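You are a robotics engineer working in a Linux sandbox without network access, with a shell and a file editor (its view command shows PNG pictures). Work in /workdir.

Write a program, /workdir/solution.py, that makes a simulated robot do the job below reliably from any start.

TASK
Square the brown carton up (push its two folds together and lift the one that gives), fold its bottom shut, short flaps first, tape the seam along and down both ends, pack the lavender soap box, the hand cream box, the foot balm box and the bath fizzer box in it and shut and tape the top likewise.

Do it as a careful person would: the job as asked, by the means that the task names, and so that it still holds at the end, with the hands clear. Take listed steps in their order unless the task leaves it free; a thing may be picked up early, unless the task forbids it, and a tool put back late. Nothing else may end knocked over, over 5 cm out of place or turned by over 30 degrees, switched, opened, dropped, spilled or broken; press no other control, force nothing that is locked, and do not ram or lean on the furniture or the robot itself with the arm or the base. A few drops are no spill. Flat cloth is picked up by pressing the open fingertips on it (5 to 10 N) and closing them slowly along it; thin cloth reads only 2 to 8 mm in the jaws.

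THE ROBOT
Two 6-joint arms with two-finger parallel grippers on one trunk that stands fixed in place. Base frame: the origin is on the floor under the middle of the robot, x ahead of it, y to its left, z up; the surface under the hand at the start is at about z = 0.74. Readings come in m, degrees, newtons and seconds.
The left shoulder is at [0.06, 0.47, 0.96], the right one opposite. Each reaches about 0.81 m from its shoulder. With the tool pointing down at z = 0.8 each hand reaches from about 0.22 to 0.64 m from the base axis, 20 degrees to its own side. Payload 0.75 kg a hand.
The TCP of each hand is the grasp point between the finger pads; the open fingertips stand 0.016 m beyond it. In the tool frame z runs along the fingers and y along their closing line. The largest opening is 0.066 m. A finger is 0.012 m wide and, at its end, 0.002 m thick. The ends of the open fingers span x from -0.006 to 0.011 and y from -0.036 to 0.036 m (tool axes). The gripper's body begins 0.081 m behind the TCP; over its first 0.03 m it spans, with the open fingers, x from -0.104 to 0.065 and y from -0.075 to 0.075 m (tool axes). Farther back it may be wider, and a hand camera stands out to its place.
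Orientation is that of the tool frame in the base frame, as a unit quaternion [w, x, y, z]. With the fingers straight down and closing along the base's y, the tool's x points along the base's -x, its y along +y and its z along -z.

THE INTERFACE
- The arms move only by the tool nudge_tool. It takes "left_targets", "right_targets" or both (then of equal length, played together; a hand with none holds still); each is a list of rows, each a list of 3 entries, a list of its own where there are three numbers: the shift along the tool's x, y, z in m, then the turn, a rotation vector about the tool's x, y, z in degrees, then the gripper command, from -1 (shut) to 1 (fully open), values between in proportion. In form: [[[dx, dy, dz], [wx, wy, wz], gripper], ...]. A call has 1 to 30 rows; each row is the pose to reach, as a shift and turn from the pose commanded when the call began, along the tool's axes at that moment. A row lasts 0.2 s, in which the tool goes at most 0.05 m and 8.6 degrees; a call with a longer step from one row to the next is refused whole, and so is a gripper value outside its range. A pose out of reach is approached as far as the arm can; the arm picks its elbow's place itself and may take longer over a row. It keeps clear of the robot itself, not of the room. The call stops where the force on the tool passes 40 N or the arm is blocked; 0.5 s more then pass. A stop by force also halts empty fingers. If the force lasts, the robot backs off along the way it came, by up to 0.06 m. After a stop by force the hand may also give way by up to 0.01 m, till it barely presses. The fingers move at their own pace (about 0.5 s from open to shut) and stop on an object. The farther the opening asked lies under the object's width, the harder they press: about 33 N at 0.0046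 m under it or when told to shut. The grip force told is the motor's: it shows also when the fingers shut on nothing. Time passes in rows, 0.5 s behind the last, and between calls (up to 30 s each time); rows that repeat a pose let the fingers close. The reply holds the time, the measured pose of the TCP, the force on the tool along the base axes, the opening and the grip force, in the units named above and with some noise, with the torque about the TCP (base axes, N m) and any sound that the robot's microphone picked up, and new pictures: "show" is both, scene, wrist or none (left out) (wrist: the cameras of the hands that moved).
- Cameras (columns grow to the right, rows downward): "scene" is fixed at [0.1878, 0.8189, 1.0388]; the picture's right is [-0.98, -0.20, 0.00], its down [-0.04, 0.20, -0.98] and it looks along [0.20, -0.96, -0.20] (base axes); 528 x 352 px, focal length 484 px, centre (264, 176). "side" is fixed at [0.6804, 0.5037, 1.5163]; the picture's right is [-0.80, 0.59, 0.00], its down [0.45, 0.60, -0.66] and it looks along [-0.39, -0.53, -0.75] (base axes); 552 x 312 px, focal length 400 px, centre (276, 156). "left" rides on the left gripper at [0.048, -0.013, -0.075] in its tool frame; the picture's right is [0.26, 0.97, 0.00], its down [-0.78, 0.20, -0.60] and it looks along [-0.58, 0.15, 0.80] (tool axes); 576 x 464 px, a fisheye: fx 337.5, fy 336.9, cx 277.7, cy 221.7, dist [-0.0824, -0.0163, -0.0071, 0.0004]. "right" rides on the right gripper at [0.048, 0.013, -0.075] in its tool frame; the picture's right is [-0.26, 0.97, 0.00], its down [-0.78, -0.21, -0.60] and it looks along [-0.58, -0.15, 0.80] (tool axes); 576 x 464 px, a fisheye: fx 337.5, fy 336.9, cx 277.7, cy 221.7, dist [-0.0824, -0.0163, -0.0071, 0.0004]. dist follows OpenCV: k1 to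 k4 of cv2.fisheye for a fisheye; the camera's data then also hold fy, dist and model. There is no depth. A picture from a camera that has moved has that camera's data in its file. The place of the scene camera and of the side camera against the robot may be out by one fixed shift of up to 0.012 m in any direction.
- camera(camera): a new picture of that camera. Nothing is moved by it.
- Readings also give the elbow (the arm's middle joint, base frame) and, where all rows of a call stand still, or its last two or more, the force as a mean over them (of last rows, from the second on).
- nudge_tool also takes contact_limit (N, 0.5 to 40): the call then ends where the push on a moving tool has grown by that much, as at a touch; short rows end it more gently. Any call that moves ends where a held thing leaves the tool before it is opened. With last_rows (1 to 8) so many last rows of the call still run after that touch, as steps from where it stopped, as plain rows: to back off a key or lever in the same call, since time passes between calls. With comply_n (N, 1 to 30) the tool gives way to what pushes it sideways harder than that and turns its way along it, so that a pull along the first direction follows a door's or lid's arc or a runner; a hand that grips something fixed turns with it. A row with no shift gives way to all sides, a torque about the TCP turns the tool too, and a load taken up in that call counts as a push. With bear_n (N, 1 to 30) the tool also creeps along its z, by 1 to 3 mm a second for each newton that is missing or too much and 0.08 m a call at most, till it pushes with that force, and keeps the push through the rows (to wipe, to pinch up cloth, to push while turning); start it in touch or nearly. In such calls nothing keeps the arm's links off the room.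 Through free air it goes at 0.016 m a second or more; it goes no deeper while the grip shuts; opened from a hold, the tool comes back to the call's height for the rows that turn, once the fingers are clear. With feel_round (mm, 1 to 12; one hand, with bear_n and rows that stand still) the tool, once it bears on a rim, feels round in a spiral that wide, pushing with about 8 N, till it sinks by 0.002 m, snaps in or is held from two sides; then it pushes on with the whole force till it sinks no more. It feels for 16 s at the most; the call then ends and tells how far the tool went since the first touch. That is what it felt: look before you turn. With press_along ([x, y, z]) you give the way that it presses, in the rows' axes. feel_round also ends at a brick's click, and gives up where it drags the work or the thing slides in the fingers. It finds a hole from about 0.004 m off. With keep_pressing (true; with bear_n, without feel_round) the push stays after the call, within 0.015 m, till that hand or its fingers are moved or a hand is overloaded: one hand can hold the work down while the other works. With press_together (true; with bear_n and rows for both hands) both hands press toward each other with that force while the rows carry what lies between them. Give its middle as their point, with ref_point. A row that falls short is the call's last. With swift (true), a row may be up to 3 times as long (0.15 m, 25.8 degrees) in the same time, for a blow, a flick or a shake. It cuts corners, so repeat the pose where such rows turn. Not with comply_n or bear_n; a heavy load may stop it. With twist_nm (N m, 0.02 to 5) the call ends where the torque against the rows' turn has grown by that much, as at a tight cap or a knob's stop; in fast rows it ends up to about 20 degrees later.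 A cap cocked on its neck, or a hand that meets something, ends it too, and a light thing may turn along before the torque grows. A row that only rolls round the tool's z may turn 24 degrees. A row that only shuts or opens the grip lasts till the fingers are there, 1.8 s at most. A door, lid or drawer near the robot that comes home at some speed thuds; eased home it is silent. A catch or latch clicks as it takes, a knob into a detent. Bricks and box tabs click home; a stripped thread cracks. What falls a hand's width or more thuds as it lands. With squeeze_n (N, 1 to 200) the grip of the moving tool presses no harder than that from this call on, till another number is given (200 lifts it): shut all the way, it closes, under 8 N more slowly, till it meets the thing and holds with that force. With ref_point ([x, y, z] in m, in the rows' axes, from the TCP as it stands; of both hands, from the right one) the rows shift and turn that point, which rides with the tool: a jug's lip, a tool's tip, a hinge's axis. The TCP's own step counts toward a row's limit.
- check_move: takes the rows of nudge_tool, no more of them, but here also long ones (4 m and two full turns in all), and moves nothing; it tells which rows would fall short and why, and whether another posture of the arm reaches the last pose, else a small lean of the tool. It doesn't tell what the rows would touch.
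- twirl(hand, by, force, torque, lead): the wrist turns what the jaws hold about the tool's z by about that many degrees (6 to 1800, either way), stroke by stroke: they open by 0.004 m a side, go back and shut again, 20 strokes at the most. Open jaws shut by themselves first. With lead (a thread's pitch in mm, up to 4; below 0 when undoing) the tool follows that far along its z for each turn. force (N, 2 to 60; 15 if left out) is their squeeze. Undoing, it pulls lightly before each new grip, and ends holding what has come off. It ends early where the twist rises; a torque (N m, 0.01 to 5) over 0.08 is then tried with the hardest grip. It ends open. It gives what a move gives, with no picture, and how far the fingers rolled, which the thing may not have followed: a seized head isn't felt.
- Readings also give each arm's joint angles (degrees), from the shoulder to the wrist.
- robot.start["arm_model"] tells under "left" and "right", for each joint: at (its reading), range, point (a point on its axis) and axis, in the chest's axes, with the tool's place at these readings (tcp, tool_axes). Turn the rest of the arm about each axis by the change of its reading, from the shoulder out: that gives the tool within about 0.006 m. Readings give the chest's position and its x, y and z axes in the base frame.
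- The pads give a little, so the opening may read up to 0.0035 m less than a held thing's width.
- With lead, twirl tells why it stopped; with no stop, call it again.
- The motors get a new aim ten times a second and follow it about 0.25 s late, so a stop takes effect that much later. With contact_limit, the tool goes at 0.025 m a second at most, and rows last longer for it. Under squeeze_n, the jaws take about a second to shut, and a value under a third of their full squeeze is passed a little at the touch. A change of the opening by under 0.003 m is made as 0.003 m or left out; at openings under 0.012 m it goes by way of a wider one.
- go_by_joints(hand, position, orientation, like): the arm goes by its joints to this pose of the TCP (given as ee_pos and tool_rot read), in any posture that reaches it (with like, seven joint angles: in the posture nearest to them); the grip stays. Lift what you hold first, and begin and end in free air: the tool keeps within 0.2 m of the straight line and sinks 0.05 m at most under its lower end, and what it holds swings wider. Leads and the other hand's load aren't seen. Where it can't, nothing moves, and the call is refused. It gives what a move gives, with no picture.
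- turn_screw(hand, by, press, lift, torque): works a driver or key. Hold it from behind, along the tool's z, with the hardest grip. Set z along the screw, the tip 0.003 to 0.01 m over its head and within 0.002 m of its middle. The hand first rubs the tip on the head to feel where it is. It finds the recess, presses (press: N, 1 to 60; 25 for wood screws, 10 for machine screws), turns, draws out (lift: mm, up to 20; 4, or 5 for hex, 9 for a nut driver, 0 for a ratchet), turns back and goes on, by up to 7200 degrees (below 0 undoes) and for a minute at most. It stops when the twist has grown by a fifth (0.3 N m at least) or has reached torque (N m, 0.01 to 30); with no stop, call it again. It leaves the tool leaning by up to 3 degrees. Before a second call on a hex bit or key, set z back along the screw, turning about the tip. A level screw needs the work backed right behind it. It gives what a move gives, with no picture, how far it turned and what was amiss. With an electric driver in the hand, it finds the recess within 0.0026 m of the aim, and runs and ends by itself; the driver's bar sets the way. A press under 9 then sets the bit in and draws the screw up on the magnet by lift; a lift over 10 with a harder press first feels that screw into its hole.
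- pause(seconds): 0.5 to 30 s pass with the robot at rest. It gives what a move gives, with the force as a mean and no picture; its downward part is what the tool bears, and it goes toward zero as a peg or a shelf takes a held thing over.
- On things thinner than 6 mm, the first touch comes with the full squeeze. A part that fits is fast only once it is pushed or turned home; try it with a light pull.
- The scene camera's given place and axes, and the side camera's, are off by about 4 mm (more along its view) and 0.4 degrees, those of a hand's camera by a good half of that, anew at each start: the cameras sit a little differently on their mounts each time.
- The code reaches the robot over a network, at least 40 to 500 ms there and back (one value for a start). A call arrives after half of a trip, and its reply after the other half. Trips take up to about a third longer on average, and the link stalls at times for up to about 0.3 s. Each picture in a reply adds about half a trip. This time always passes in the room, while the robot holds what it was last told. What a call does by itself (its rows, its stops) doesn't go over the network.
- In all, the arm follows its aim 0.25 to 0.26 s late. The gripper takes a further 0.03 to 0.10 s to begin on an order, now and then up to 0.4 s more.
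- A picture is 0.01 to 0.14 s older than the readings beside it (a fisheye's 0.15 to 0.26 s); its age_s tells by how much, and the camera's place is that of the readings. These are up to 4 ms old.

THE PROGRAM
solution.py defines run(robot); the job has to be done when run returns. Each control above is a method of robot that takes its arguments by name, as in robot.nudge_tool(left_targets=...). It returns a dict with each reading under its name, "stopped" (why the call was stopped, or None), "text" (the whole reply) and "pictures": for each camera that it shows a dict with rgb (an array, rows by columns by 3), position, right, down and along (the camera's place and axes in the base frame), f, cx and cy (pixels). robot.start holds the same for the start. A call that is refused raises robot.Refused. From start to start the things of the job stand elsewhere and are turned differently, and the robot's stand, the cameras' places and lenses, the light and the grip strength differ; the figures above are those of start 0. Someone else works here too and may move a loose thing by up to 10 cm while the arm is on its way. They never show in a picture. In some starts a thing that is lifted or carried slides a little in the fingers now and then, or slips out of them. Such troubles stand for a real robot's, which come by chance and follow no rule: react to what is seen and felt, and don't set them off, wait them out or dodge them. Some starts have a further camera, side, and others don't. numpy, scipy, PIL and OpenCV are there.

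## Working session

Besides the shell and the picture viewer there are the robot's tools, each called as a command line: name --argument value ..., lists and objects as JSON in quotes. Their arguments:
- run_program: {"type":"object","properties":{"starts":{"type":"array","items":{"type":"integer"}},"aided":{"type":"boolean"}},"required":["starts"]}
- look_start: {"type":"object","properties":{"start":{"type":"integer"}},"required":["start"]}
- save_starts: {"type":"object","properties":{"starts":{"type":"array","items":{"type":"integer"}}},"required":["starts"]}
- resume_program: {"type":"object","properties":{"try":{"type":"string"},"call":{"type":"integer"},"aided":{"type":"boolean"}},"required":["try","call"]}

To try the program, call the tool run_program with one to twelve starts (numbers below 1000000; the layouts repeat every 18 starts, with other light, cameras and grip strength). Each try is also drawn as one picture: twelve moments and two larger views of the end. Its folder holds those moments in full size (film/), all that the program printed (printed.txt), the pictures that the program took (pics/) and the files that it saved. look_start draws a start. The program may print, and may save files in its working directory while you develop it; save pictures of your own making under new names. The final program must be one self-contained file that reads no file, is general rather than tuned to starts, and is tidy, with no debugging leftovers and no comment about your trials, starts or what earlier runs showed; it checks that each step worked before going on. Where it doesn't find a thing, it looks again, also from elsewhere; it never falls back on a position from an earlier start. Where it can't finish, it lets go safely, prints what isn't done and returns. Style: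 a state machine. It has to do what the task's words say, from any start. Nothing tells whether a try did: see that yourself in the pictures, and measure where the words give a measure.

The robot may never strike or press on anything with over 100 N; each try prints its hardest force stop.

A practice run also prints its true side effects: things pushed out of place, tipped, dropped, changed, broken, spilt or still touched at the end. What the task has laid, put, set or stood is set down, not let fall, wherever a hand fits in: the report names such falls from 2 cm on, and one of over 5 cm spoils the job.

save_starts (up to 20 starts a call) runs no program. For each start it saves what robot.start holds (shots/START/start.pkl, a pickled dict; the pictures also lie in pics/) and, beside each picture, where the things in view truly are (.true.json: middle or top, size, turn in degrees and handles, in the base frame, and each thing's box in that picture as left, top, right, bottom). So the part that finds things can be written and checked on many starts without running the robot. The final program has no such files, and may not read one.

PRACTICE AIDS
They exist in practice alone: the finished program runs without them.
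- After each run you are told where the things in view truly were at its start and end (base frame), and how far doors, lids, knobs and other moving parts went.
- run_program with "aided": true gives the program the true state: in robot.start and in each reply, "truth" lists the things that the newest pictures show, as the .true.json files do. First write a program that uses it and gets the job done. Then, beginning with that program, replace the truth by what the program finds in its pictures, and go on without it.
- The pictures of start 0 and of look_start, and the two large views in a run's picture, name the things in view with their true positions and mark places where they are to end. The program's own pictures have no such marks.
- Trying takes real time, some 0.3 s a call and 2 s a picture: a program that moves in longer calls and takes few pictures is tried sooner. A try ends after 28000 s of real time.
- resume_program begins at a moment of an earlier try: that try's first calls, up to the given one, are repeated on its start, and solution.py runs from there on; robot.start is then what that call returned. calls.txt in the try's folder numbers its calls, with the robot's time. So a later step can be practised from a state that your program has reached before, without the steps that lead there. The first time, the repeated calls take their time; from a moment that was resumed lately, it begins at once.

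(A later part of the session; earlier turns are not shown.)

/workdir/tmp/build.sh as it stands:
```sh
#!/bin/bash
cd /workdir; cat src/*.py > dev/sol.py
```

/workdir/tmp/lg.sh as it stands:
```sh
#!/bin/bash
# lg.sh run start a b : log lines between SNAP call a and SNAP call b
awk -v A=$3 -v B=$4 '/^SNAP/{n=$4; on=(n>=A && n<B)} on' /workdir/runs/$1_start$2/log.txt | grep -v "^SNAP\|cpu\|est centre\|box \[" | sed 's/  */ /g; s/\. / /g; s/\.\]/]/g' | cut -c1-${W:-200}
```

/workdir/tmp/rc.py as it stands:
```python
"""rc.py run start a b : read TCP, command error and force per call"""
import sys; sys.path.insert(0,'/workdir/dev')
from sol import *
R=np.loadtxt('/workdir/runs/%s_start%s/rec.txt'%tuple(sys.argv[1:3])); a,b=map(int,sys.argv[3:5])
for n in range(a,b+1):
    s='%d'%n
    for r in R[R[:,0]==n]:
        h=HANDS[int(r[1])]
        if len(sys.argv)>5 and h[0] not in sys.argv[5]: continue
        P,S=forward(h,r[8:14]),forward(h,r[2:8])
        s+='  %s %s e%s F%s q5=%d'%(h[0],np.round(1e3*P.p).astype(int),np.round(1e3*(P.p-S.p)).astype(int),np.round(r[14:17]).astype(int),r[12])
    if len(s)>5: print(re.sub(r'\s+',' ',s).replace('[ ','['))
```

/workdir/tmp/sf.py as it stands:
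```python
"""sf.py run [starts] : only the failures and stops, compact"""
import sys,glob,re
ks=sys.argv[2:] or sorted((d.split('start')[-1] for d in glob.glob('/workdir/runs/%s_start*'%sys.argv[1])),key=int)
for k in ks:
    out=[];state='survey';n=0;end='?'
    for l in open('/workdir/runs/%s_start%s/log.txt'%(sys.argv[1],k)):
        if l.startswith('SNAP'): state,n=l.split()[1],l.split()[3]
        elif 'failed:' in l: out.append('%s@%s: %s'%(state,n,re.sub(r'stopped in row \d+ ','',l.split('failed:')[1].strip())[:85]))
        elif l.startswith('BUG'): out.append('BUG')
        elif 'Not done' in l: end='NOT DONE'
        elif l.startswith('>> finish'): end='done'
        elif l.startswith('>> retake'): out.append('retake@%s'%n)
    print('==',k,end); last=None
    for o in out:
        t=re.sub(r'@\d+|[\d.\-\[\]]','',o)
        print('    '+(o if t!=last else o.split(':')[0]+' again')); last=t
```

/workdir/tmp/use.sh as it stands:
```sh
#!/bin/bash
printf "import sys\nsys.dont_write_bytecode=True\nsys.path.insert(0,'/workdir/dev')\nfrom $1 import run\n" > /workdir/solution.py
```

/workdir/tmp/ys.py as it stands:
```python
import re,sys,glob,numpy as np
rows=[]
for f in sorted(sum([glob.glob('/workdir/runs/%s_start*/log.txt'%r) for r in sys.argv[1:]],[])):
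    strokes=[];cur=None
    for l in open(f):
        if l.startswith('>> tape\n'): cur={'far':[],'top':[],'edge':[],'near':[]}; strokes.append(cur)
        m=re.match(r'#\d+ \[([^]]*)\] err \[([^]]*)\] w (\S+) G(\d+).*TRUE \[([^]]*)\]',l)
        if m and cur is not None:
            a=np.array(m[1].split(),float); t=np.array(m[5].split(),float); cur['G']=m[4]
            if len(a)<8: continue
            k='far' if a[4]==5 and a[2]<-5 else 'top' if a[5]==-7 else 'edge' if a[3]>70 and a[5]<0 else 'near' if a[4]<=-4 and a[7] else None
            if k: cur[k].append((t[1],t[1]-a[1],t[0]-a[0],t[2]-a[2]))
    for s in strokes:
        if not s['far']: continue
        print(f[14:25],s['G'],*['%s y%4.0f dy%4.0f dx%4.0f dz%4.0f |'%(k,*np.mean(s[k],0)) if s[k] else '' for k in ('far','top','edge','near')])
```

```bash
cd /workdir && sed -i "s/^UNTIL=.*/UNTIL=[]/" dev/cfg.py && cp dev/cfg.py tmp/cfg_base.py && bash tmp/build.sh && bash tmp/use.sh g1
```

```text
(no output)
```

run_program --starts '[21,26,28,29,31,34]' --aided true

```text
start 21: the program ran to its end; ended at 1590 s after 772 calls; force stops 0; side effects: none; picture: runs/098_start21/film.png
truly, at the start (base frame, m): brown carton middle [0.47, -0.122, 0.742], turned -103.0 degrees; lavender soap box middle [0.347, 0.253, 0.759], turned -85.0 degrees; brown carton inside top [0.427, -0.112, 0.813], turned -103.0 degrees; hand cream box middle [0.432, 0.255, 0.761], turned -85.0 degrees; foot balm box middle [0.355, 0.115, 0.758], turned -85.0 degrees; bath fizzer box middle [0.44, 0.115, 0.769], turned -85.0 degrees; grey gift tray middle [0.393, 0.189, 0.746], turned -85.0 degrees; brown carton back bottom flap middle [0.355, -0.239, 0.751], turned to 0.0 degrees (shut 90.0,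 open 0.0); brown carton front bottom flap middle [0.386, -0.103, 0.742], turned to 0.0 degrees (shut 90.0, open 0.0); brown carton left bottom flap middle [0.396, -0.074, 0.748], turned to 0.0 degrees (shut 90.0, open 0.0); brown carton right bottom flap middle [0.352, -0.269, 0.744], turned to -0.0 degrees (shut 90.0, open 0.0); brown carton back wall middle [0.439, -0.258, 0.751], turned to 178.0 degrees (shut 90.0, open 0.0); brown carton left wall middle [0.477, -0.092, 0.748], turned to 2.0 degrees (shut 90.0, open 0.0); brown carton back top flap middle [0.524, -0.277, 0.751], turned to 0.0 degrees (shut 90.0, open 0.0); brown carton left top flap middle [0.557, -0.11, 0.748], turned to 0.0 degrees (shut 90.0, open 0.0); brown carton front top flap middle [0.554, -0.141, 0.742], turned to 0.0 degrees (shut 90.0, open 0.0)
truly, at the end (base frame, m): brown carton middle [0.366, -0.173, 0.792], turned 161.0 degrees; tape gun middle [0.442, -0.5, 0.769], turned 6.0 degrees; brown carton front top flap middle [0.378, -0.139, 0.843], turned to 90.4 degrees (shut 90.0, open 0.0); grey gift tray middle [0.393, 0.197, 0.746], turned -85.0 degrees; brown carton right top flap middle [0.326, -0.082, 0.837], turned to 92.7 degrees (shut 90.0, open 0.0); brown carton back top flap middle [0.398, -0.07, 0.843], turned to 90.5 degrees (shut 90.0, open 0.0)
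truly, parts that move: brown carton back bottom flap turns from 90 (shut) to 0 (open) degrees: 0 at the start, -11.8 to 90.7 on the way, 90.1 at the end; brown carton front bottom flap turns from 90 (shut) to 0 (open) degrees: 0 at the start, -2.2 to 91.1 on the way, 90.3 at the end; brown carton left bottom flap turns from 90 (shut) to 0 (open) degrees: 0 at the start, 0 to 160.1 on the way, 90 at the end; brown carton right bottom flap turns from 90 (shut) to 0 (open) degrees: -0 at the start, -0 to 162.4 on the way, 90 at the end; brown carton back wall turns from 90 (shut) to 0 (open) degrees: 178 at the start, 45 to 178 on the way, 91.3 at the end; brown carton left wall turns from 90 (shut) to 0 (open) degrees: 2 at the start, 2 to 135 on the way, 88.7 at the end; brown carton back top flap turns from 90 (shut) to 0 (open) degrees: 0 at the start, -153.8 to 90.5 on the way, 90.5 at the end; brown carton left top flap turns from 90 (shut) to 0 (open) degrees: 0 at the start, 0 to 149.3 on the way, 91.4 at the end

start 26: the program ran to its end; ended at 1957 s after 1028 calls; force stops 0; side effects: none; picture: runs/098_start26/film.png
truly, at the start (base frame, m): brown carton middle [0.506, -0.222, 0.742], turned -73.0 degrees; lavender soap box middle [0.604, 0.171, 0.759], turned 157.0 degrees; brown carton inside top [0.463, -0.235, 0.813], turned -73.0 degrees; hand cream box middle [0.565, 0.096, 0.761], turned 157.0 degrees; foot balm box middle [0.48, 0.231, 0.758], turned 157.0 degrees; bath fizzer box middle [0.439, 0.156, 0.769], turned 157.0 degrees; brown carton left bottom flap middle [0.418, -0.218, 0.748], turned to 0.0 degrees (shut 90.0, open 0.0); brown carton front bottom flap middle [0.424, -0.248, 0.742], turned to 0.0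 degrees (shut 90.0, open 0.0); brown carton left wall middle [0.497, -0.193, 0.748], turned to 2.0 degrees (shut 90.0, open 0.0); brown carton back bottom flap middle [0.465, -0.381, 0.751], turned to 0.0 degrees (shut 90.0, open 0.0); brown carton right bottom flap middle [0.477, -0.409, 0.744], turned to -0.0 degrees (shut 90.0, open 0.0); brown carton back wall middle [0.547, -0.356, 0.751], turned to 178.0 degrees (shut 90.0, open 0.0); brown carton left top flap middle [0.576, -0.169, 0.748], turned to 0.0 degrees (shut 90.0, open 0.0); brown carton front top flap middle [0.589, -0.197, 0.742], turned to 0.0 degrees (shut 90.0, open 0.0); brown carton right wall middle [0.556, -0.385, 0.744], turned to 2.0 degrees (shut 90.0, open 0.0); brown carton back top flap middle [0.63, -0.331, 0.751], turned to 0.0 degrees (shut 90.0, open 0.0)
truly, at the end (base frame, m): brown carton middle [0.367, -0.179, 0.792], turned 161.0 degrees; brown carton front top flap middle [0.378, -0.145, 0.843], turned to 90.3 degrees (shut 90.0, open 0.0); tape gun middle [0.542, -0.585, 0.769], turned 13.0 degrees; brown carton left top flap middle [0.449, -0.133, 0.839], turned to 90.6 degrees (shut 90.0, open 0.0); brown carton right top flap middle [0.325, -0.087, 0.838], turned to 92.4 degrees (shut 90.0, open 0.0); brown carton back top flap middle [0.396, -0.075, 0.843], turned to 90.4 degrees (shut 90.0, open 0.0); brown carton left wall middle [0.484, -0.143, 0.792], turned to 87.5 degrees (shut 90.0, open 0.0)
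truly, parts that move: brown carton left bottom flap turns from 90 (shut) to 0 (open) degrees: 0 at the start, 0 to 152.8 on the way, 89.7 at the end; brown carton front bottom flap turns from 90 (shut) to 0 (open) degrees: 0 at the start, 0 to 90.4 on the way, 90 at the end; brown carton left wall turns from 90 (shut) to 0 (open) degrees: 2 at the start, 2 to 135 on the way, 87.5 at the end; brown carton back bottom flap turns from 90 (shut) to 0 (open) degrees: 0 at the start, -7.4 to 90.6 on the way, 90 at the end; brown carton right bottom flap turns from 90 (shut) to 0 (open) degrees: -0 at the start, -0 to 165 on the way, 89.7 at the end; brown carton back wall turns from 90 (shut) to 0 (open) degrees: 178 at the start, 45 to 178 on the way, 92.5 at the end; brown carton left top flap turns from 90 (shut) to 0 (open) degrees: 0 at the start, 0 to 145.3 on the way, 90.6 at the end; brown carton front top flap turns from 90 (shut) to 0 (open) degrees: 0 at the start, -157.2 to 90.6 on the way, 90.3 at the end

start 28: the program ran to its end; ended at 847 s after 429 calls; force stops 5, the hardest at 62 N; side effects: none; picture: runs/098_start28/film.png
truly, at the start (base frame, m): brown carton middle [0.361, -0.142, 0.742], turned -75.0 degrees; lavender soap box middle [0.398, 0.065, 0.759], turned 14.0 degrees; brown carton inside top [0.318, -0.154, 0.813], turned -75.0 degrees; hand cream box middle [0.382, 0.149, 0.761], turned 14.0 degrees; foot balm box middle [0.533, 0.095, 0.758], turned 14.0 degrees; bath fizzer box middle [0.519, 0.179, 0.769], turned 14.0 degrees; brown carton back wall middle [0.398, -0.277, 0.751], turned to 178.0 degrees (shut 90.0, open 0.0); brown carton back bottom flap middle [0.315, -0.3, 0.751], turned to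 0.0 degrees (shut 90.0, open 0.0); brown carton right bottom flap middle [0.327, -0.328, 0.744], turned to -0.0 degrees (shut 90.0, open 0.0); brown carton right wall middle [0.406, -0.306, 0.744], turned to 2.0 degrees (shut 90.0, open 0.0); brown carton front bottom flap middle [0.278, -0.165, 0.742], turned to 0.0 degrees (shut 90.0, open 0.0); brown carton left bottom flap middle [0.274, -0.135, 0.748], turned to 0.0 degrees (shut 90.0, open 0.0); brown carton left wall middle [0.353, -0.113, 0.748], turned to 2.0 degrees (shut 90.0, open 0.0); brown carton back top flap middle [0.482, -0.254, 0.751], turned to 0.0 degrees (shut 90.0, open 0.0); brown carton right top flap middle [0.486, -0.284, 0.744], turned to -0.0 degrees (shut 90.0, open 0.0); brown carton front top flap middle [0.445, -0.119, 0.742], turned to 0.0 degrees (shut 90.0, open 0.0)
truly, at the end (base frame, m): brown carton middle [0.378, -0.102, 0.742], turned -84.0 degrees; lavender soap box middle [0.402, 0.068, 0.759], turned 15.0 degrees; brown carton inside top [0.334, -0.106, 0.813], turned -84.0 degrees; hand cream box middle [0.362, 0.156, 0.761], turned 17.0 degrees; foot balm box middle [0.536, 0.097, 0.758], turned 15.0 degrees; bath fizzer box middle [0.523, 0.182, 0.769], turned 14.0 degrees; tape gun middle [0.433, -0.467, 0.769], turned -9.0 degrees; brown carton back bottom flap middle [0.306, -0.242, 0.792], turned to 0.0 degrees (shut 90.0, open 0.0); brown carton right bottom flap middle [0.313, -0.276, 0.765], turned to -0.0 degrees (shut 90.0, open 0.0); brown carton back wall middle [0.392, -0.233, 0.792], turned to 160.6 degrees (shut 90.0, open 0.0); brown carton right wall middle [0.395, -0.268, 0.765], turned to 19.4 degrees (shut 90.0, open 0.0); brown carton right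 top flap middle [0.477, -0.259, 0.765], turned to 0.4 degrees (shut 90.0, open 0.0); brown carton back top flap middle [0.477, -0.224, 0.792], turned to 0.0 degrees (shut 90.0, open 0.0)
truly, parts that move: brown carton back wall turns from 90 (shut) to 0 (open) degrees: 178 at the start, 88.5 to 178 on the way, 160.6 at the end; brown carton back bottom flap turns from 90 (shut) to 0 (open) degrees: 0 at the start, 0 to 0 on the way, 0 at the end; brown carton right bottom flap turns from 90 (shut) to 0 (open) degrees: -0 at the start, -0 to -0 on the way, -0 at the end; brown carton right wall turns from 90 (shut) to 0 (open) degrees: 2 at the start, 2 to 91.5 on the way, 19.4 at the end; brown carton front bottom flap turns from 90 (shut) to 0 (open) degrees: 0 at the start, 0 to 0 on the way, 0 at the end; brown carton left bottom flap turns from 90 (shut) to 0 (open) degrees: 0 at the start, 0 to 0 on the way, 0 at the end; brown carton left wall turns from 90 (shut) to 0 (open) degrees: 2 at the start, 2 to 91.5 on the way, 19.4 at the end; brown carton back top flap turns from 90 (shut) to 0 (open) degrees: 0 at the start, 0 to 0 on the way, 0 at the end

start 29: the program ran to its end; ended at 1551 s after 850 calls; force stops 0; side effects: none; picture: runs/098_start29/film.png
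truly, at the start (base frame, m): brown carton middle [0.492, -0.098, 0.742], turned -143.0 degrees; lavender soap box middle [0.397, 0.185, 0.759], turned 29.0 degrees; brown carton inside top [0.465, -0.063, 0.813], turned -143.0 degrees; hand cream box middle [0.361, 0.263, 0.761], turned 29.0 degrees; foot balm box middle [0.52, 0.247, 0.758], turned 29.0 degrees; bath fizzer box middle [0.486, 0.326, 0.769], turned 29.0 degrees; brown carton back bottom flap middle [0.328, -0.113, 0.751], turned to 0.0 degrees (shut 90.0, open 0.0); brown carton right bottom flap middle [0.306, -0.134, 0.744], turned to -0.0 degrees (shut 90.0, open 0.0); brown carton back wall middle [0.38, -0.182, 0.751], turned to 178.0 degrees (shut 90.0, open 0.0); brown carton right wall middle [0.356, -0.2, 0.744], turned to 2.0 degrees (shut 90.0, open 0.0); grey gift tray middle [0.437, 0.253, 0.746], turned 29.0 degrees; brown carton front bottom flap middle [0.44, -0.029, 0.742], turned to 0.0 degrees (shut 90.0, open 0.0); brown carton back top flap middle [0.432, -0.251, 0.751], turned to 0.0 degrees (shut 90.0, open 0.0); brown carton right top flap middle [0.405, -0.266, 0.744], turned to -0.0 degrees (shut 90.0, open 0.0); brown carton left bottom flap middle [0.467, -0.014, 0.748], turned to 0.0 degrees (shut 90.0, open 0.0); brown carton left wall middle [0.516, -0.08, 0.748], turned to 2.0 degrees (shut 90.0, open 0.0)
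truly, at the end (base frame, m): brown carton middle [0.358, -0.172, 0.792], turned 161.0 degrees; tape gun middle [0.451, -0.512, 0.769], turned -7.0 degrees; grey gift tray middle [0.435, 0.265, 0.746], turned 28.0 degrees; brown carton front top flap middle [0.37, -0.138, 0.843], turned to 90.4 degrees (shut 90.0, open 0.0); brown carton left top flap middle [0.442, -0.125, 0.838], turned to 91.4 degrees (shut 90.0, open 0.0); brown carton right top flap middle [0.317, -0.082, 0.837], turned to 92.7 degrees (shut 90.0, open 0.0); brown carton back top flap middle [0.39, -0.069, 0.843], turned to 90.5 degrees (shut 90.0, open 0.0); brown carton left wall middle [0.476, -0.136, 0.792], turned to 88.8 degrees (shut 90.0, open 0.0)
truly, parts that move: brown carton back bottom flap turns from 90 (shut) to 0 (open) degrees: 0 at the start, -8.1 to 90.8 on the way, 90.2 at the end; brown carton right bottom flap turns from 90 (shut) to 0 (open) degrees: -0 at the start, -0 to 163.4 on the way, 89.9 at the end; brown carton back wall turns from 90 (shut) to 0 (open) degrees: 178 at the start, 45 to 178 on the way, 91.2 at the end; brown carton right wall turns from 90 (shut) to 0 (open) degrees: 2 at the start, 2 to 135 on the way, 88.8 at the end; brown carton front bottom flap turns from 90 (shut) to 0 (open) degrees: 0 at the start, -0.1 to 91.1 on the way, 90.2 at the end; brown carton back top flap turns from 90 (shut) to 0 (open) degrees: 0 at the start, -154.2 to 90.8 on the way, 90.5 at the end; brown carton right top flap turns from 90 (shut) to 0 (open) degrees: -0 at the start, -6.8 to 153.6 on the way, 92.7 at the end; brown carton left bottom flap turns from 90 (shut) to 0 (open) degrees: 0 at the start, 0 to 158.2 on the way, 89.9 at the end

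start 31: the program ran to its end; ended at 1510 s after 757 calls; force stops 0; side effects: none; picture: runs/098_start31/film.png
truly, at the start (base frame, m): brown carton middle [0.417, -0.182, 0.742], turned -105.0 degrees; lavender soap box middle [0.458, 0.134, 0.759], turned 140.0 degrees; brown carton inside top [0.374, -0.17, 0.813], turned -105.0 degrees; hand cream box middle [0.399, 0.072, 0.761], turned 140.0 degrees; foot balm box middle [0.355, 0.226, 0.758], turned 140.0 degrees; bath fizzer box middle [0.294, 0.166, 0.769], turned 140.0 degrees; grey gift tray middle [0.38, 0.146, 0.746], turned 140.0 degrees; brown carton left bottom flap middle [0.345, -0.131, 0.748], turned to 0.0 degrees (shut 90.0, open 0.0); brown carton back bottom flap middle [0.297, -0.295, 0.751], turned to 0.0 degrees (shut 90.0, open 0.0); brown carton front bottom flap middle [0.333, -0.16, 0.742], turned to 0.0 degrees (shut 90.0, open 0.0); brown carton back wall middle [0.38, -0.317, 0.751], turned to 178.0 degrees (shut 90.0, open 0.0); brown carton left wall middle [0.425, -0.153, 0.748], turned to 2.0 degrees (shut 90.0, open 0.0); brown carton right bottom flap middle [0.293, -0.325, 0.744], turned to -0.0 degrees (shut 90.0, open 0.0); brown carton right wall middle [0.372, -0.346, 0.744], turned to 2.0 degrees (shut 90.0, open 0.0); brown carton left top flap middle [0.504, -0.174, 0.748], turned to 0.0 degrees (shut 90.0, open 0.0); brown carton back top flap middle [0.464, -0.34, 0.751], turned to 0.0 degrees (shut 90.0, open 0.0)
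truly, at the end (base frame, m): brown carton middle [0.359, -0.169, 0.792], turned 156.0 degrees; brown carton front top flap middle [0.374, -0.136, 0.843], turned to 90.3 degrees (shut 90.0, open 0.0); tape gun middle [0.529, -0.511, 0.769], turned 5.0 degrees; brown carton left top flap middle [0.446, -0.131, 0.839], turned to 90.6 degrees (shut 90.0, open 0.0); grey gift tray middle [0.379, 0.164, 0.746], turned 136.0 degrees; brown carton right top flap middle [0.327, -0.074, 0.838], turned to 91.9 degrees (shut 90.0, open 0.0); brown carton left wall middle [0.479, -0.144, 0.792], turned to 88.0 degrees (shut 90.0, open 0.0); brown carton back top flap middle [0.4, -0.068, 0.843], turned to 90.4 degrees (shut 90.0, open 0.0)
truly, parts that move: brown carton left bottom flap turns from 90 (shut) to 0 (open) degrees: 0 at the start, 0 to 156.2 on the way, 89.9 at the end; brown carton back bottom flap turns from 90 (shut) to 0 (open) degrees: 0 at the start, -6.8 to 90.7 on the way, 90.4 at the end; brown carton front bottom flap turns from 90 (shut) to 0 (open) degrees: 0 at the start, -0.4 to 90.8 on the way, 90.2 at the end; brown carton back wall turns from 90 (shut) to 0 (open) degrees: 178 at the start, 45 to 178 on the way, 92 at the end; brown carton left wall turns from 90 (shut) to 0 (open) degrees: 2 at the start, 2 to 135 on the way, 88 at the end; brown carton right bottom flap turns from 90 (shut) to 0 (open) degrees: -0 at the start, -0 to 166.1 on the way, 89.9 at the end; brown carton right wall turns from 90 (shut) to 0 (open) degrees: 2 at the start, 2 to 135 on the way, 88 at the end; brown carton left top flap turns from 90 (shut) to 0 (open) degrees: 0 at the start, 0 to 144.4 on the way, 90.6 at the end

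start 34: the program ran to its end; ended at 1570 s after 806 calls; force stops 0; side effects: none; picture: runs/098_start34/film.png
truly, at the start (base frame, m): brown carton middle [0.377, -0.169, 0.742], turned -87.0 degrees; lavender soap box middle [0.367, 0.251, 0.759], turned -112.0 degrees; brown carton inside top [0.333, -0.172, 0.813], turned -87.0 degrees; hand cream box middle [0.443, 0.213, 0.761], turned -112.0 degrees; foot balm box middle [0.31, 0.125, 0.758], turned -112.0 degrees; bath fizzer box middle [0.385, 0.085, 0.769], turned -112.0 degrees; brown carton left wall middle [0.376, -0.139, 0.748], turned to 2.0 degrees (shut 90.0, open 0.0); brown carton left bottom flap middle [0.293, -0.143, 0.748], turned to 0.0 degrees (shut 90.0, open 0.0); brown carton front bottom flap middle [0.291, -0.174, 0.742], turned to 0.0 degrees (shut 90.0, open 0.0); brown carton back wall middle [0.384, -0.309, 0.751], turned to 178.0 degrees (shut 90.0, open 0.0); brown carton left top flap middle [0.458, -0.135, 0.748], turned to 0.0 degrees (shut 90.0, open 0.0); brown carton front top flap middle [0.464, -0.165, 0.742], turned to 0.0 degrees (shut 90.0, open 0.0); brown carton back bottom flap middle [0.298, -0.313, 0.751], turned to 0.0 degrees (shut 90.0, open 0.0); brown carton back top flap middle [0.47, -0.305, 0.751], turned to 0.0 degrees (shut 90.0, open 0.0); brown carton right wall middle [0.386, -0.339, 0.744], turned to 2.0 degrees (shut 90.0, open 0.0); brown carton right bottom flap middle [0.303, -0.343, 0.744], turned to -0.0 degrees (shut 90.0, open 0.0)
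truly, at the end (base frame, m): brown carton middle [0.358, -0.181, 0.792], turned 165.0 degrees; brown carton front top flap middle [0.367, -0.146, 0.843], turned to 90.3 degrees (shut 90.0, open 0.0); grey gift tray middle [0.392, 0.184, 0.746], turned -114.0 degrees; brown carton left top flap middle [0.437, -0.13, 0.839], turned to 90.6 degrees (shut 90.0, open 0.0); brown carton right top flap middle [0.31, -0.092, 0.838], turned to 92.6 degrees (shut 90.0, open 0.0); brown carton back top flap middle [0.38, -0.075, 0.843], turned to 90.4 degrees (shut 90.0, open 0.0); tape gun middle [0.582, -0.589, 0.769], turned 0.0 degrees
truly, parts that move: brown carton left wall turns from 90 (shut) to 0 (open) degrees: 2 at the start, 2 to 135 on the way, 87.2 at the end; brown carton left bottom flap turns from 90 (shut) to 0 (open) degrees: 0 at the start, 0 to 155.9 on the way, 89.8 at the end; brown carton front bottom flap turns from 90 (shut) to 0 (open) degrees: 0 at the start, -1 to 90.6 on the way, 90.1 at the end; brown carton back wall turns from 90 (shut) to 0 (open) degrees: 178 at the start, 45 to 178 on the way, 92.8 at the end; brown carton left top flap turns from 90 (shut) to 0 (open) degrees: 0 at the start, 0 to 149.6 on the way, 90.6 at the end; brown carton front top flap turns from 90 (shut) to 0 (open) degrees: 0 at the start, -154.8 to 90.5 on the way, 90.3 at the end; brown carton back bottom flap turns from 90 (shut) to 0 (open) degrees: 0 at the start, -7.4 to 90.6 on the way, 90.1 at the end; brown carton back top flap turns from 90 (shut) to 0 (open) degrees: 0 at the start, -154.2 to 90.4 on the way, 90.4 at the end
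```

```bash
cd /workdir; python3 tmp/sf.py 098 2>&1 | cut -c1-200 | head -60; python3 tmp/ys.py 098
```

```text
== 21 done
== 26 done
    turn_over@560: the hands were stopped: a row fell short
== 28 NOT DONE
    clear_tray@91: the hands were stopped: (left hand): the force on the tool passed its limit at 62 N (
    straighten@228: the hands were stopped: (left hand): the force on the tool passed its limit at 43 N (
    straighten@280 again
    straighten@333 again
    straighten@385 again
== 29 done
    return_gun@372: the hands were stopped: (right hand): the held thing left the tool; the commanded pos
    retake@679
== 31 done
== 34 done
098_start21 32 far y   4 dy   1 dx -13 dz   2 | top y  -5 dy   2 dx   2 dz  -2 | edge y   4 dy  14 dx  -4 dz  -5 | near y   2 dy  10 dx   3 dz   2 |
098_start21 32 far y   3 dy   0 dx -14 dz   2 | top y  -4 dy   3 dx  -4 dz  -1 | edge y  -5 dy   5 dx  -4 dz  -4 | near y  -4 dy   4 dx   4 dz  -8 |
098_start26 32 far y   9 dy   6 dx -13 dz   1 | top y   7 dy  13 dx   6 dz  -1 | edge y   5 dy  15 dx  -1 dz  -4 | near y   2 dy  10 dx   3 dz   2 |
098_start26 32 far y  10 dy   7 dx -13 dz  -0 | top y   4 dy  10 dx  -1 dz   0 | edge y   4 dy  14 dx  -3 dz  -3 | near y   2 dy  10 dx   3 dz  -8 |
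098_start29 32 far y   0 dy  -3 dx -13 dz   2 | top y  -9 dy  -2 dx  -2 dz  -2 | edge y  -9 dy   1 dx  -0 dz  -6 | near y -10 dy  -2 dx   3 dz   0 |
098_start29 33 far y   7 dy   4 dx -13 dz  -2 | top y   2 dy   8 dx   0 dz  -1 | edge y  -1 dy   9 dx  -3 dz  -3 | near y  -1 dy   7 dx   3 dz  -8 |
098_start31 32 far y  -6 dy  -9 dx -15 dz  -7 | top y   2 dy   9 dx   1 dz  -9 | edge y   7 dy  17 dx  -8 dz  -4 | near y   6 dy  14 dx   3 dz   2 |
098_start31 33 far y  -4 dy  -7 dx -13 dz  -3 | top y  -5 dy   1 dx   2 dz  -6 | edge y  -6 dy   4 dx -10 dz  -4 | near y  -3 dy   5 dx   3 dz  -9 |
098_start34 28 far y  -4 dy  -7 dx -13 dz   1 | top y  -8 dy  -1 dx   1 dz  -2 | edge y  -8 dy   2 dx  -3 dz  -5 | near y  -9 dy  -1 dx   3 dz  -3 |
098_start34 29 far y  -3 dy  -6 dx -13 dz -10 | top y  -2 dy   4 dx   7 dz  -8 | edge y  -6 dy   4 dx  -8 dz  -3 | near y  -4 dy   4 dx   4 dz -11 |
```

```bash
cd /workdir; bash tmp/lg.sh 098 28 60 300 | cut -c1-210 | head -70; python3 tmp/rc.py 098 28 91 100 l | cut -c1-120
```

```text
>> take stock
 match 0.63 True
 match 0.42 True
 match 0.44 True
 match 0.47 True
 flat true [ 0.361 -0.142 0.74 ] -75.0 est-true [ 0 -3 0] 0.5
 tray true [0.454, 0.121, 0.746] 14.0 est-true [ 3 2 -6]
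>> clear tray
 ! 99 stopped in row 5 (left hand): the force on the tool passed its limit at 62 N (the readings are from after the stop); the commanded pose is now the measured one
 TROUBLE the hands were stopped: stopped in row 5 (left hand): the force on the tool passed its limit at 62 N (the readings are from after the stop); the commanded pose is now the measured one ['clear
#99 t=200.6 l e[-18.6 5.4 -30.4] 4.2° F[-0.2 -1 -0.4] w0.0 r e[0.4 0.2 2.9] 0.6° F[ 0 -0.5 0.5] w66.0
>> failed: the hands were stopped: stopped in row 5 (left hand): the force on the tool passed its limit at 62 N (the readings are from after the stop); the commanded pose is now the measured one
 flat true [ 0.361 -0.142 0.74 ] -75.0 est-true [ 0 -3 0] 0.5
 tray true [0.451, 0.123, 0.746] 14.0 est-true [ 6 0 -6]
>> draw back
 flat true [ 0.361 -0.142 0.74 ] -75.0 est-true [ 0 -3 0] 0.5
>> look again
 match 0.69 gap 2 True
 match 0.53 gap 2 True
 match 0.66 gap 24 True
 match 0.56 gap 2 True
 flat true [ 0.361 -0.142 0.74 ] -75.0 est-true [ 2 -3 0] 0.3
 tray true [0.447, 0.125, 0.746] 14.0 est-true [ 3 2 -6]
>> clear tray
 match 0.57 gap 1 True
 match 0.57 gap 3 True
 match 0.67 gap 2 True
 match 0.55 gap 2 True
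 flat true [ 0.361 -0.142 0.74 ] -75.0 est-true [ 2 -3 0] 0.3
 tray true [0.436, 0.31, 0.746] 15.0 est-true [ 7 4 -6]
>> align flat
 flat true [ 0.375 -0.057 0.74 ] -86.0 est-true [0 7 0] -4.0
>> sight flat
 flat true [ 0.375 -0.057 0.74 ] -86.0 est-true [ 2 -0 0] -0.8
>> open flat
 fit#224 [ 0.327 -0.124 0.814] yaw -86.8 skew 58.2 [-5 2 5 -5] share 0.59 n 388 moved [-4 6]
 box#227 [ 0.377 -0.124 0.776] yaw -85.6 up [-0.374 -0.925 0.059] rms 23.5 bbf=0 btf=0 bw=149 fbf=0 ftf=1 lbf=0 ltf=0 lw=30 rtf=0 rw=30
>> straighten
 ! 233 stopped in row 3 (left hand): the force on the tool passed its limit at 43 N (the readings are from after the stop); the commanded pose is now the measured one
 TROUBLE the hands were stopped: stopped in row 3 (left hand): the force on the tool passed its limit at 43 N (the readings are from after the stop); the commanded pose is now the measured one ['step'
#233 t=496.6 l e[ 0.7 -0.3 -1.8] 0.3° F[ 1 -1.8 0.1] w0.0 r e[-1.9 -1.1 -3.6] 0.4° F[-2.4 -1.1 0.5] w65.8
>> failed: the hands were stopped: stopped in row 3 (left hand): the force on the tool passed its limit at 43 N (the readings are from after the stop); the commanded pose is now the measured one
 box#236 [ 0.377 -0.129 0.772] yaw -86.8 up [-0.298 -0.955 -0.003] rms 23.9 bbf=0 btf=0 bw=153 fbf=0 ftf=1 lbf=0 ltf=0 lw=26 rbf=0 rtf=0 rw=26
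>> draw back
 box#244 [ 0.377 -0.129 0.772] yaw -86.8 up [-0.299 -0.954 -0.002] rms 23.9 bbf=0 btf=0 bw=153 fbf=0 ftf=1 lbf=0 ltf=0 lw=26 rbf=0 rtf=0 rw=26
>> look again
 fit#276 [ 0.327 -0.126 0.814] yaw -87.4 skew 61.8 [1 3 8 2] share 0.78 n 481 moved [ 0 -2]
 fit#276 [ 0.323 -0.068 0.814] yaw -88.3 skew 1.7 [ 27 8 -13 -4] share 0.39 n 402 moved [-1 -7]
 fit#276 [ 0.324 -0.126 0.814] yaw -87.8 skew 59.6 [ -0 -1 -17 0] share 0.62 n 478 moved [ -2 -30]
 fit#276 [ 0.327 -0.126 0.814] yaw -87.3 skew 61.8 [2 3 8 2] share 0.78 n 482 moved [ 0 -3]
 fit#276 [ 0.333 -0.167 0.911] yaw -87.2 skew -1.5 [-5 0 3 0] share 0.34 n 410 moved [ 5 -43]
 box#279 [ 0.376 -0.125 0.772] yaw -88.3 up [-0.395 -0.916 -0.065] rms 24.9 bbf=0 btf=0 bw=153 fbf=0 ftf=1 lbf=0 ltf=0 lw=26 rbf=0 rw=26
 tray true [0.436, 0.31, 0.746] 15.0 est-true [ 7 4 -6]
>> straighten
 ! 285 stopped in row 3 (left hand): the force on the tool passed its limit at 43 N (the readings are from after the stop); the commanded pose is now the measured one
 TROUBLE the hands were stopped: stopped in row 3 (left hand): the force on the tool passed its limit at 43 N (the readings are from after the stop); the commanded pose is now the measured one ['step'
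#285 t=594.3 l e[ 0.7 -0.3 -1.7] 0.3° F[ 0.8 -0.3 0.4] w0.0 r e[-2 -1.1 -3.6] 0.4° F[-2.4 -0.2 0.4] w65.8
>> failed: the hands were stopped: stopped in row 3 (left hand): the force on the tool passed its limit at 43 N (the readings are from after the stop); the commanded pose is now the measured one
 box#288 [ 0.377 -0.129 0.767] yaw -83.4 up [-0.31 -0.947 0.081] rms 25.2 bbf=0 btf=0 bw=157 ftf=1 lbf=0 ltf=0 lw=23 rbf=0 rtf=0 rw=23
>> draw back
 box#296 [ 0.377 -0.129 0.767] yaw -83.5 up [-0.311 -0.947 0.079] rms 25.3 bbf=0 btf=0 bw=157 ftf=1 lbf=0 ltf=0 lw=23 rbf=0 rtf=0 rw=23
>> look again
 fit#329 [ 0.327 -0.124 0.814] yaw -87.1 skew 65.6 [ 2 0 8 -1] share 0.88 n 518 moved [-0 2]
 fit#329 [ 0.323 -0.064 0.814] yaw -88.7 skew 0.1 [-2 9 4 -7] share 0.34 n 427 moved [-1 -3]
 fit#329 [ 0.333 -0.032 0.814] yaw -179.4 skew 36.0 [24 -3 -9 0] share 0.29 n 505 moved [ 7 64]
 fit#329 [ 0.327 -0.124 0.814] yaw -86.9 skew 65.7 [ 2 -1 -7 -3] share 0.93 n 508 moved [ 0 -1]
 fit#329 [ 0.336 -0.125 0.911] yaw -90.6 skew 0.7 [ -5 0 -17 -7] share 0.18 n 406 moved [9 1]
 box#332 [ 0.376 -0.129 0.767] yaw -90.2 up [-0.31 -0.947 -0.084] rms 25.3 bbf=0 btf=0 bw=157 fbf=0 lbf=0 ltf=0 lw=23 rbf=0 rtf=0 rw=23
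 tray true [0.436, 0.31, 0.746] 15.0 est-true [ 7 4 -6]
91 l [302 421 1061] e[1 0 -2] F[1 -1 -1] q5=89
92 l [302 421 1061] e[1 0 -2] F[0 0 -1] q5=89
93 l [446 153 823] e[145 -268 -240] F[-4 3 1] q5=53
94 l [453 151 775] e[4 -2 -46] F[1 2 11] q5=46
95 l [453 151 774] e[8 -3 12] F[2 1 16] q5=46
96 l [453 152 773] e[13 -5 20] F[2 1 20] q5=46
97 l [453 152 773] e[19 -8 27] F[4 0 24] q5=46
98 l [452 153 773] e[23 -9 33] F[3 0 28] q5=46
```

View /workdir/runs/098_start28/film.png

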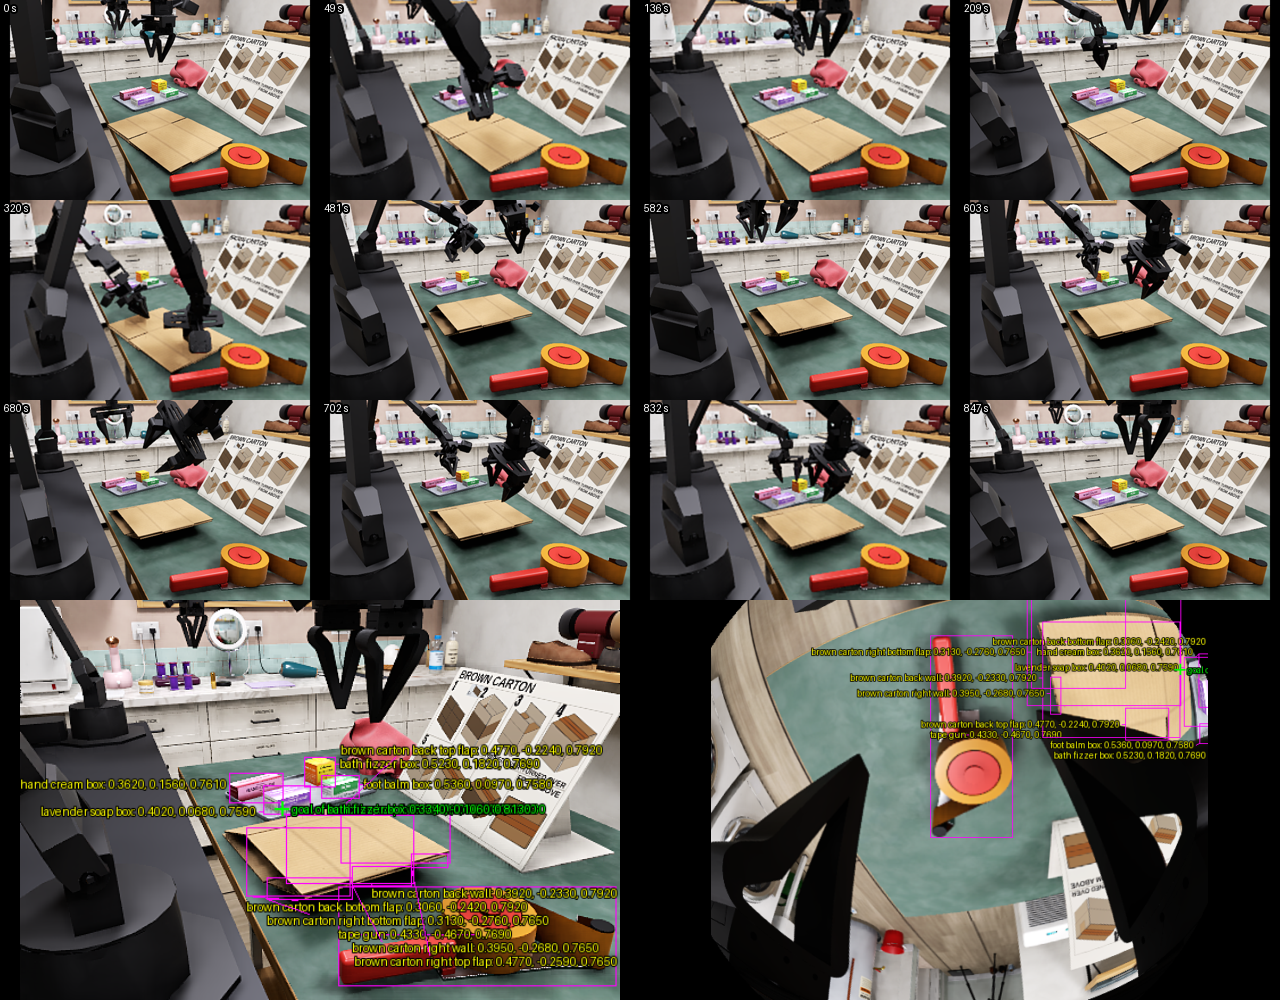

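```bash
cd /workdir && ls && wc -l src/*.py && cat dev/cfg.py && ls runs | tail -12
```

```text
dev
pics
runs
shots
snaps
solution.py
src
start0
tmp
   186 src/10_geometry.py
   266 src/20_motion.py
   169 src/25_space.py
   210 src/30_camera.py
    99 src/40_flat.py
    42 src/45_table.py
    93 src/50_views.py
   111 src/60_carton.py
   181 src/61_touches.py
   117 src/62_boxes.py
   294 src/65_gun.py
   334 src/70_bench.py
   520 src/80_job.py
  2622 total
from lab import *
VERBOSE=True
UNTIL=[]
EACH='run'
def true_rim(J):
    t=J.robot.truth; W=[np.array(t['brown carton'+w]['centre']) for w in ('',' back wall',' left wall',' right wall')]
    yaw=bearing(W[3]-W[2]); yaw+=180*(abs(wrap(yaw-J.carton.rim.yaw))>90)
    return Pose(np.mean(W,0)+(0,0,.0505),rot_z(yaw))
def gun_truth(J):
    t=J.robot.truth.get('tape gun')
    if 'tape gun' not in J.robot.fresh: return ''
    g=J.right.pose@(J.stroke.hold if getattr(J,"stroke",None) else GUN_HOLD).inv(); d=unit(np.array(t['centre'])-t['handles'][0]); m=g.R@unit(vec(.093,.018,0))
    w=np.cross(m,d); R=Rotation.from_rotvec(w).as_matrix()@g.R; U=true_rim(J)
    roller=U.inv()@(t['centre']+R@(ROLLER-(0,0,.029)))
    return 'TRUE %s rot %s th %.1f'%(np.round(1e3*roller),np.round(np.degrees(g.R.T@w)[1:],1),-np.degrees(np.arcsin((U.R.T@d)[1])))
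def tape_pics(J):
    U=J.carton.rim
    for k,(hand,pts) in enumerate((('right',block_points((-.105,-.03,-.05),(-.06,.03,0))),('right',block_points((.06,-.03,-.05),(.105,.03,0))))):
        arm=J.arms[hand]; J.grip(hand,OPEN,2); P=viewing_postures(J.space(hand),U@pts,(.16,.3),150,.9)
        sg=-1 if k==0 else 1
        q=max(P,key=lambda q:sg*unit(U.inv()@(arm.place(q)@arm.lens.mount.p)-(sg*.1,0,0))[0]); J.travel(hand,q); v=J.look(hand)
        grid=np.stack(np.meshgrid(np.arange(-.08,.08,.0005),np.arange(-.07,.21,.0005)),-1); y,s=grid[...,0],grid[...,1]
        G=np.stack([sg*np.where(s<0,.1035,.1035-s),y,np.where(s<0,s+.0035,.0035)],-1)
        im=v.sample(v.rgb,U@G).transpose(1,0,2).copy(); im[:8,::20]=(0,0,255); im[:16,140]=(255,0,0)
        Image.fromarray(np.clip(255*(im/255.)**.75,0,255).astype(np.uint8)).save('t_%03d_%s.png'%(J.robot.n,'far' if k==0 else 'near'))
def hook(J,G):
    def after(r,t,*a,**k):
        pic(J,'scene')
        log('#%d'%J.robot.n,np.round(t.aim*(1e3,1e3,1e3,1,1,1,1,1)).astype(int),'err',np.round(1e3*t.error()).astype(int),'w %.1f'%(1e3*t.arm.width),'G%.0f'%t.arm.reply['right_gripper_force'],'F',np.round(t.rim.R.T@t.arm.force).astype(int),gun_truth(J))
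    G['wrap_method'](Stroke,'follow',after)
    G['wrap_method'](Job,'return_gun',lambda *a:(J.park('left'),tape_pics(J)))
    import sol
    mh=sol.measure_hold
    def mh2(v,t):
        r=mh(v,t); Image.fromarray(v.rgb).save('h_%03d.png'%J.robot.n); log('   hold',r and round(min(np.arange(-.005,.025,.0004),key=lambda h:gun_hold(h).gap(r)[1])*1e3,1),'w %.1f'%(1e3*J.right.width)); return r
    sol.measure_hold=mh2
    sure=sol.is_sure
    def logged(place,score,expected,within):
        r=sure(place,score,expected,within)
        log('   match %.2f'%score,'gap %.0f'%(1e3*place.gap(expected)[0]) if place is not None and expected is not None else '',bool(r)); return r
    sol.is_sure=logged
095_start24
096_start17
096_start18
096_start22
096_start30
097_start18
098_start21
098_start26
098_start28
098_start29
098_start31
098_start34
```

```bash
cd /workdir && python3 tmp/sf.py 098 28 && grep -n "def \|^class " src/80_job.py
```

```text
== 28 NOT DONE
    clear_tray@91: the hands were stopped: (left hand): the force on the tool passed its limit at 62 N (
    straighten@228: the hands were stopped: (left hand): the force on the tool passed its limit at 43 N (
    straighten@280 again
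    straighten@333 again
    straighten@385 again
12:class Job(Workbench):
15:    def __init__(self, robot):
21:    def step(self, state):
32:    def done(self, part):
35:    def survey(self):
47:    def calibrate(self):
54:    def take_stock(self):
63:    def packing_place(self):
68:    def picking_ease(self, boxes, rim):
76:    def clear_tray(self):
78:        def room(tray):
94:    def squaring_ease(self, flat):
102:    def align_flat(self):
123:    def sight_flat(self):
131:    def open_flat(self):
150:    def straighten(self):
177:    def stand_up(self):
189:    def closing_ease(self, carton):
198:    def fold_short_flaps(self):
218:    def fold_long_flaps(self):
236:    def fetch_gun(self):
260:    def retake_gun(self):
265:    def tape(self):
286:    def tape_end(self):
302:    def return_gun(self):
310:    def end_stroke(self):
315:    def turn_over(self):
336:    def packing_ease(self, carton):
343:    def spread_flaps(self):
358:    def pick_box(self):
389:    def set_box(self):
409:    def clear_carton(self):
414:        def room(rim):
427:    def return_tray(self):
437:    def finish(self):
445:    def empty_hand(self, hand):
464:    def draw_back(self):
482:    def look_again(self):
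508:    def give_up(self):
517:def run(robot):
```

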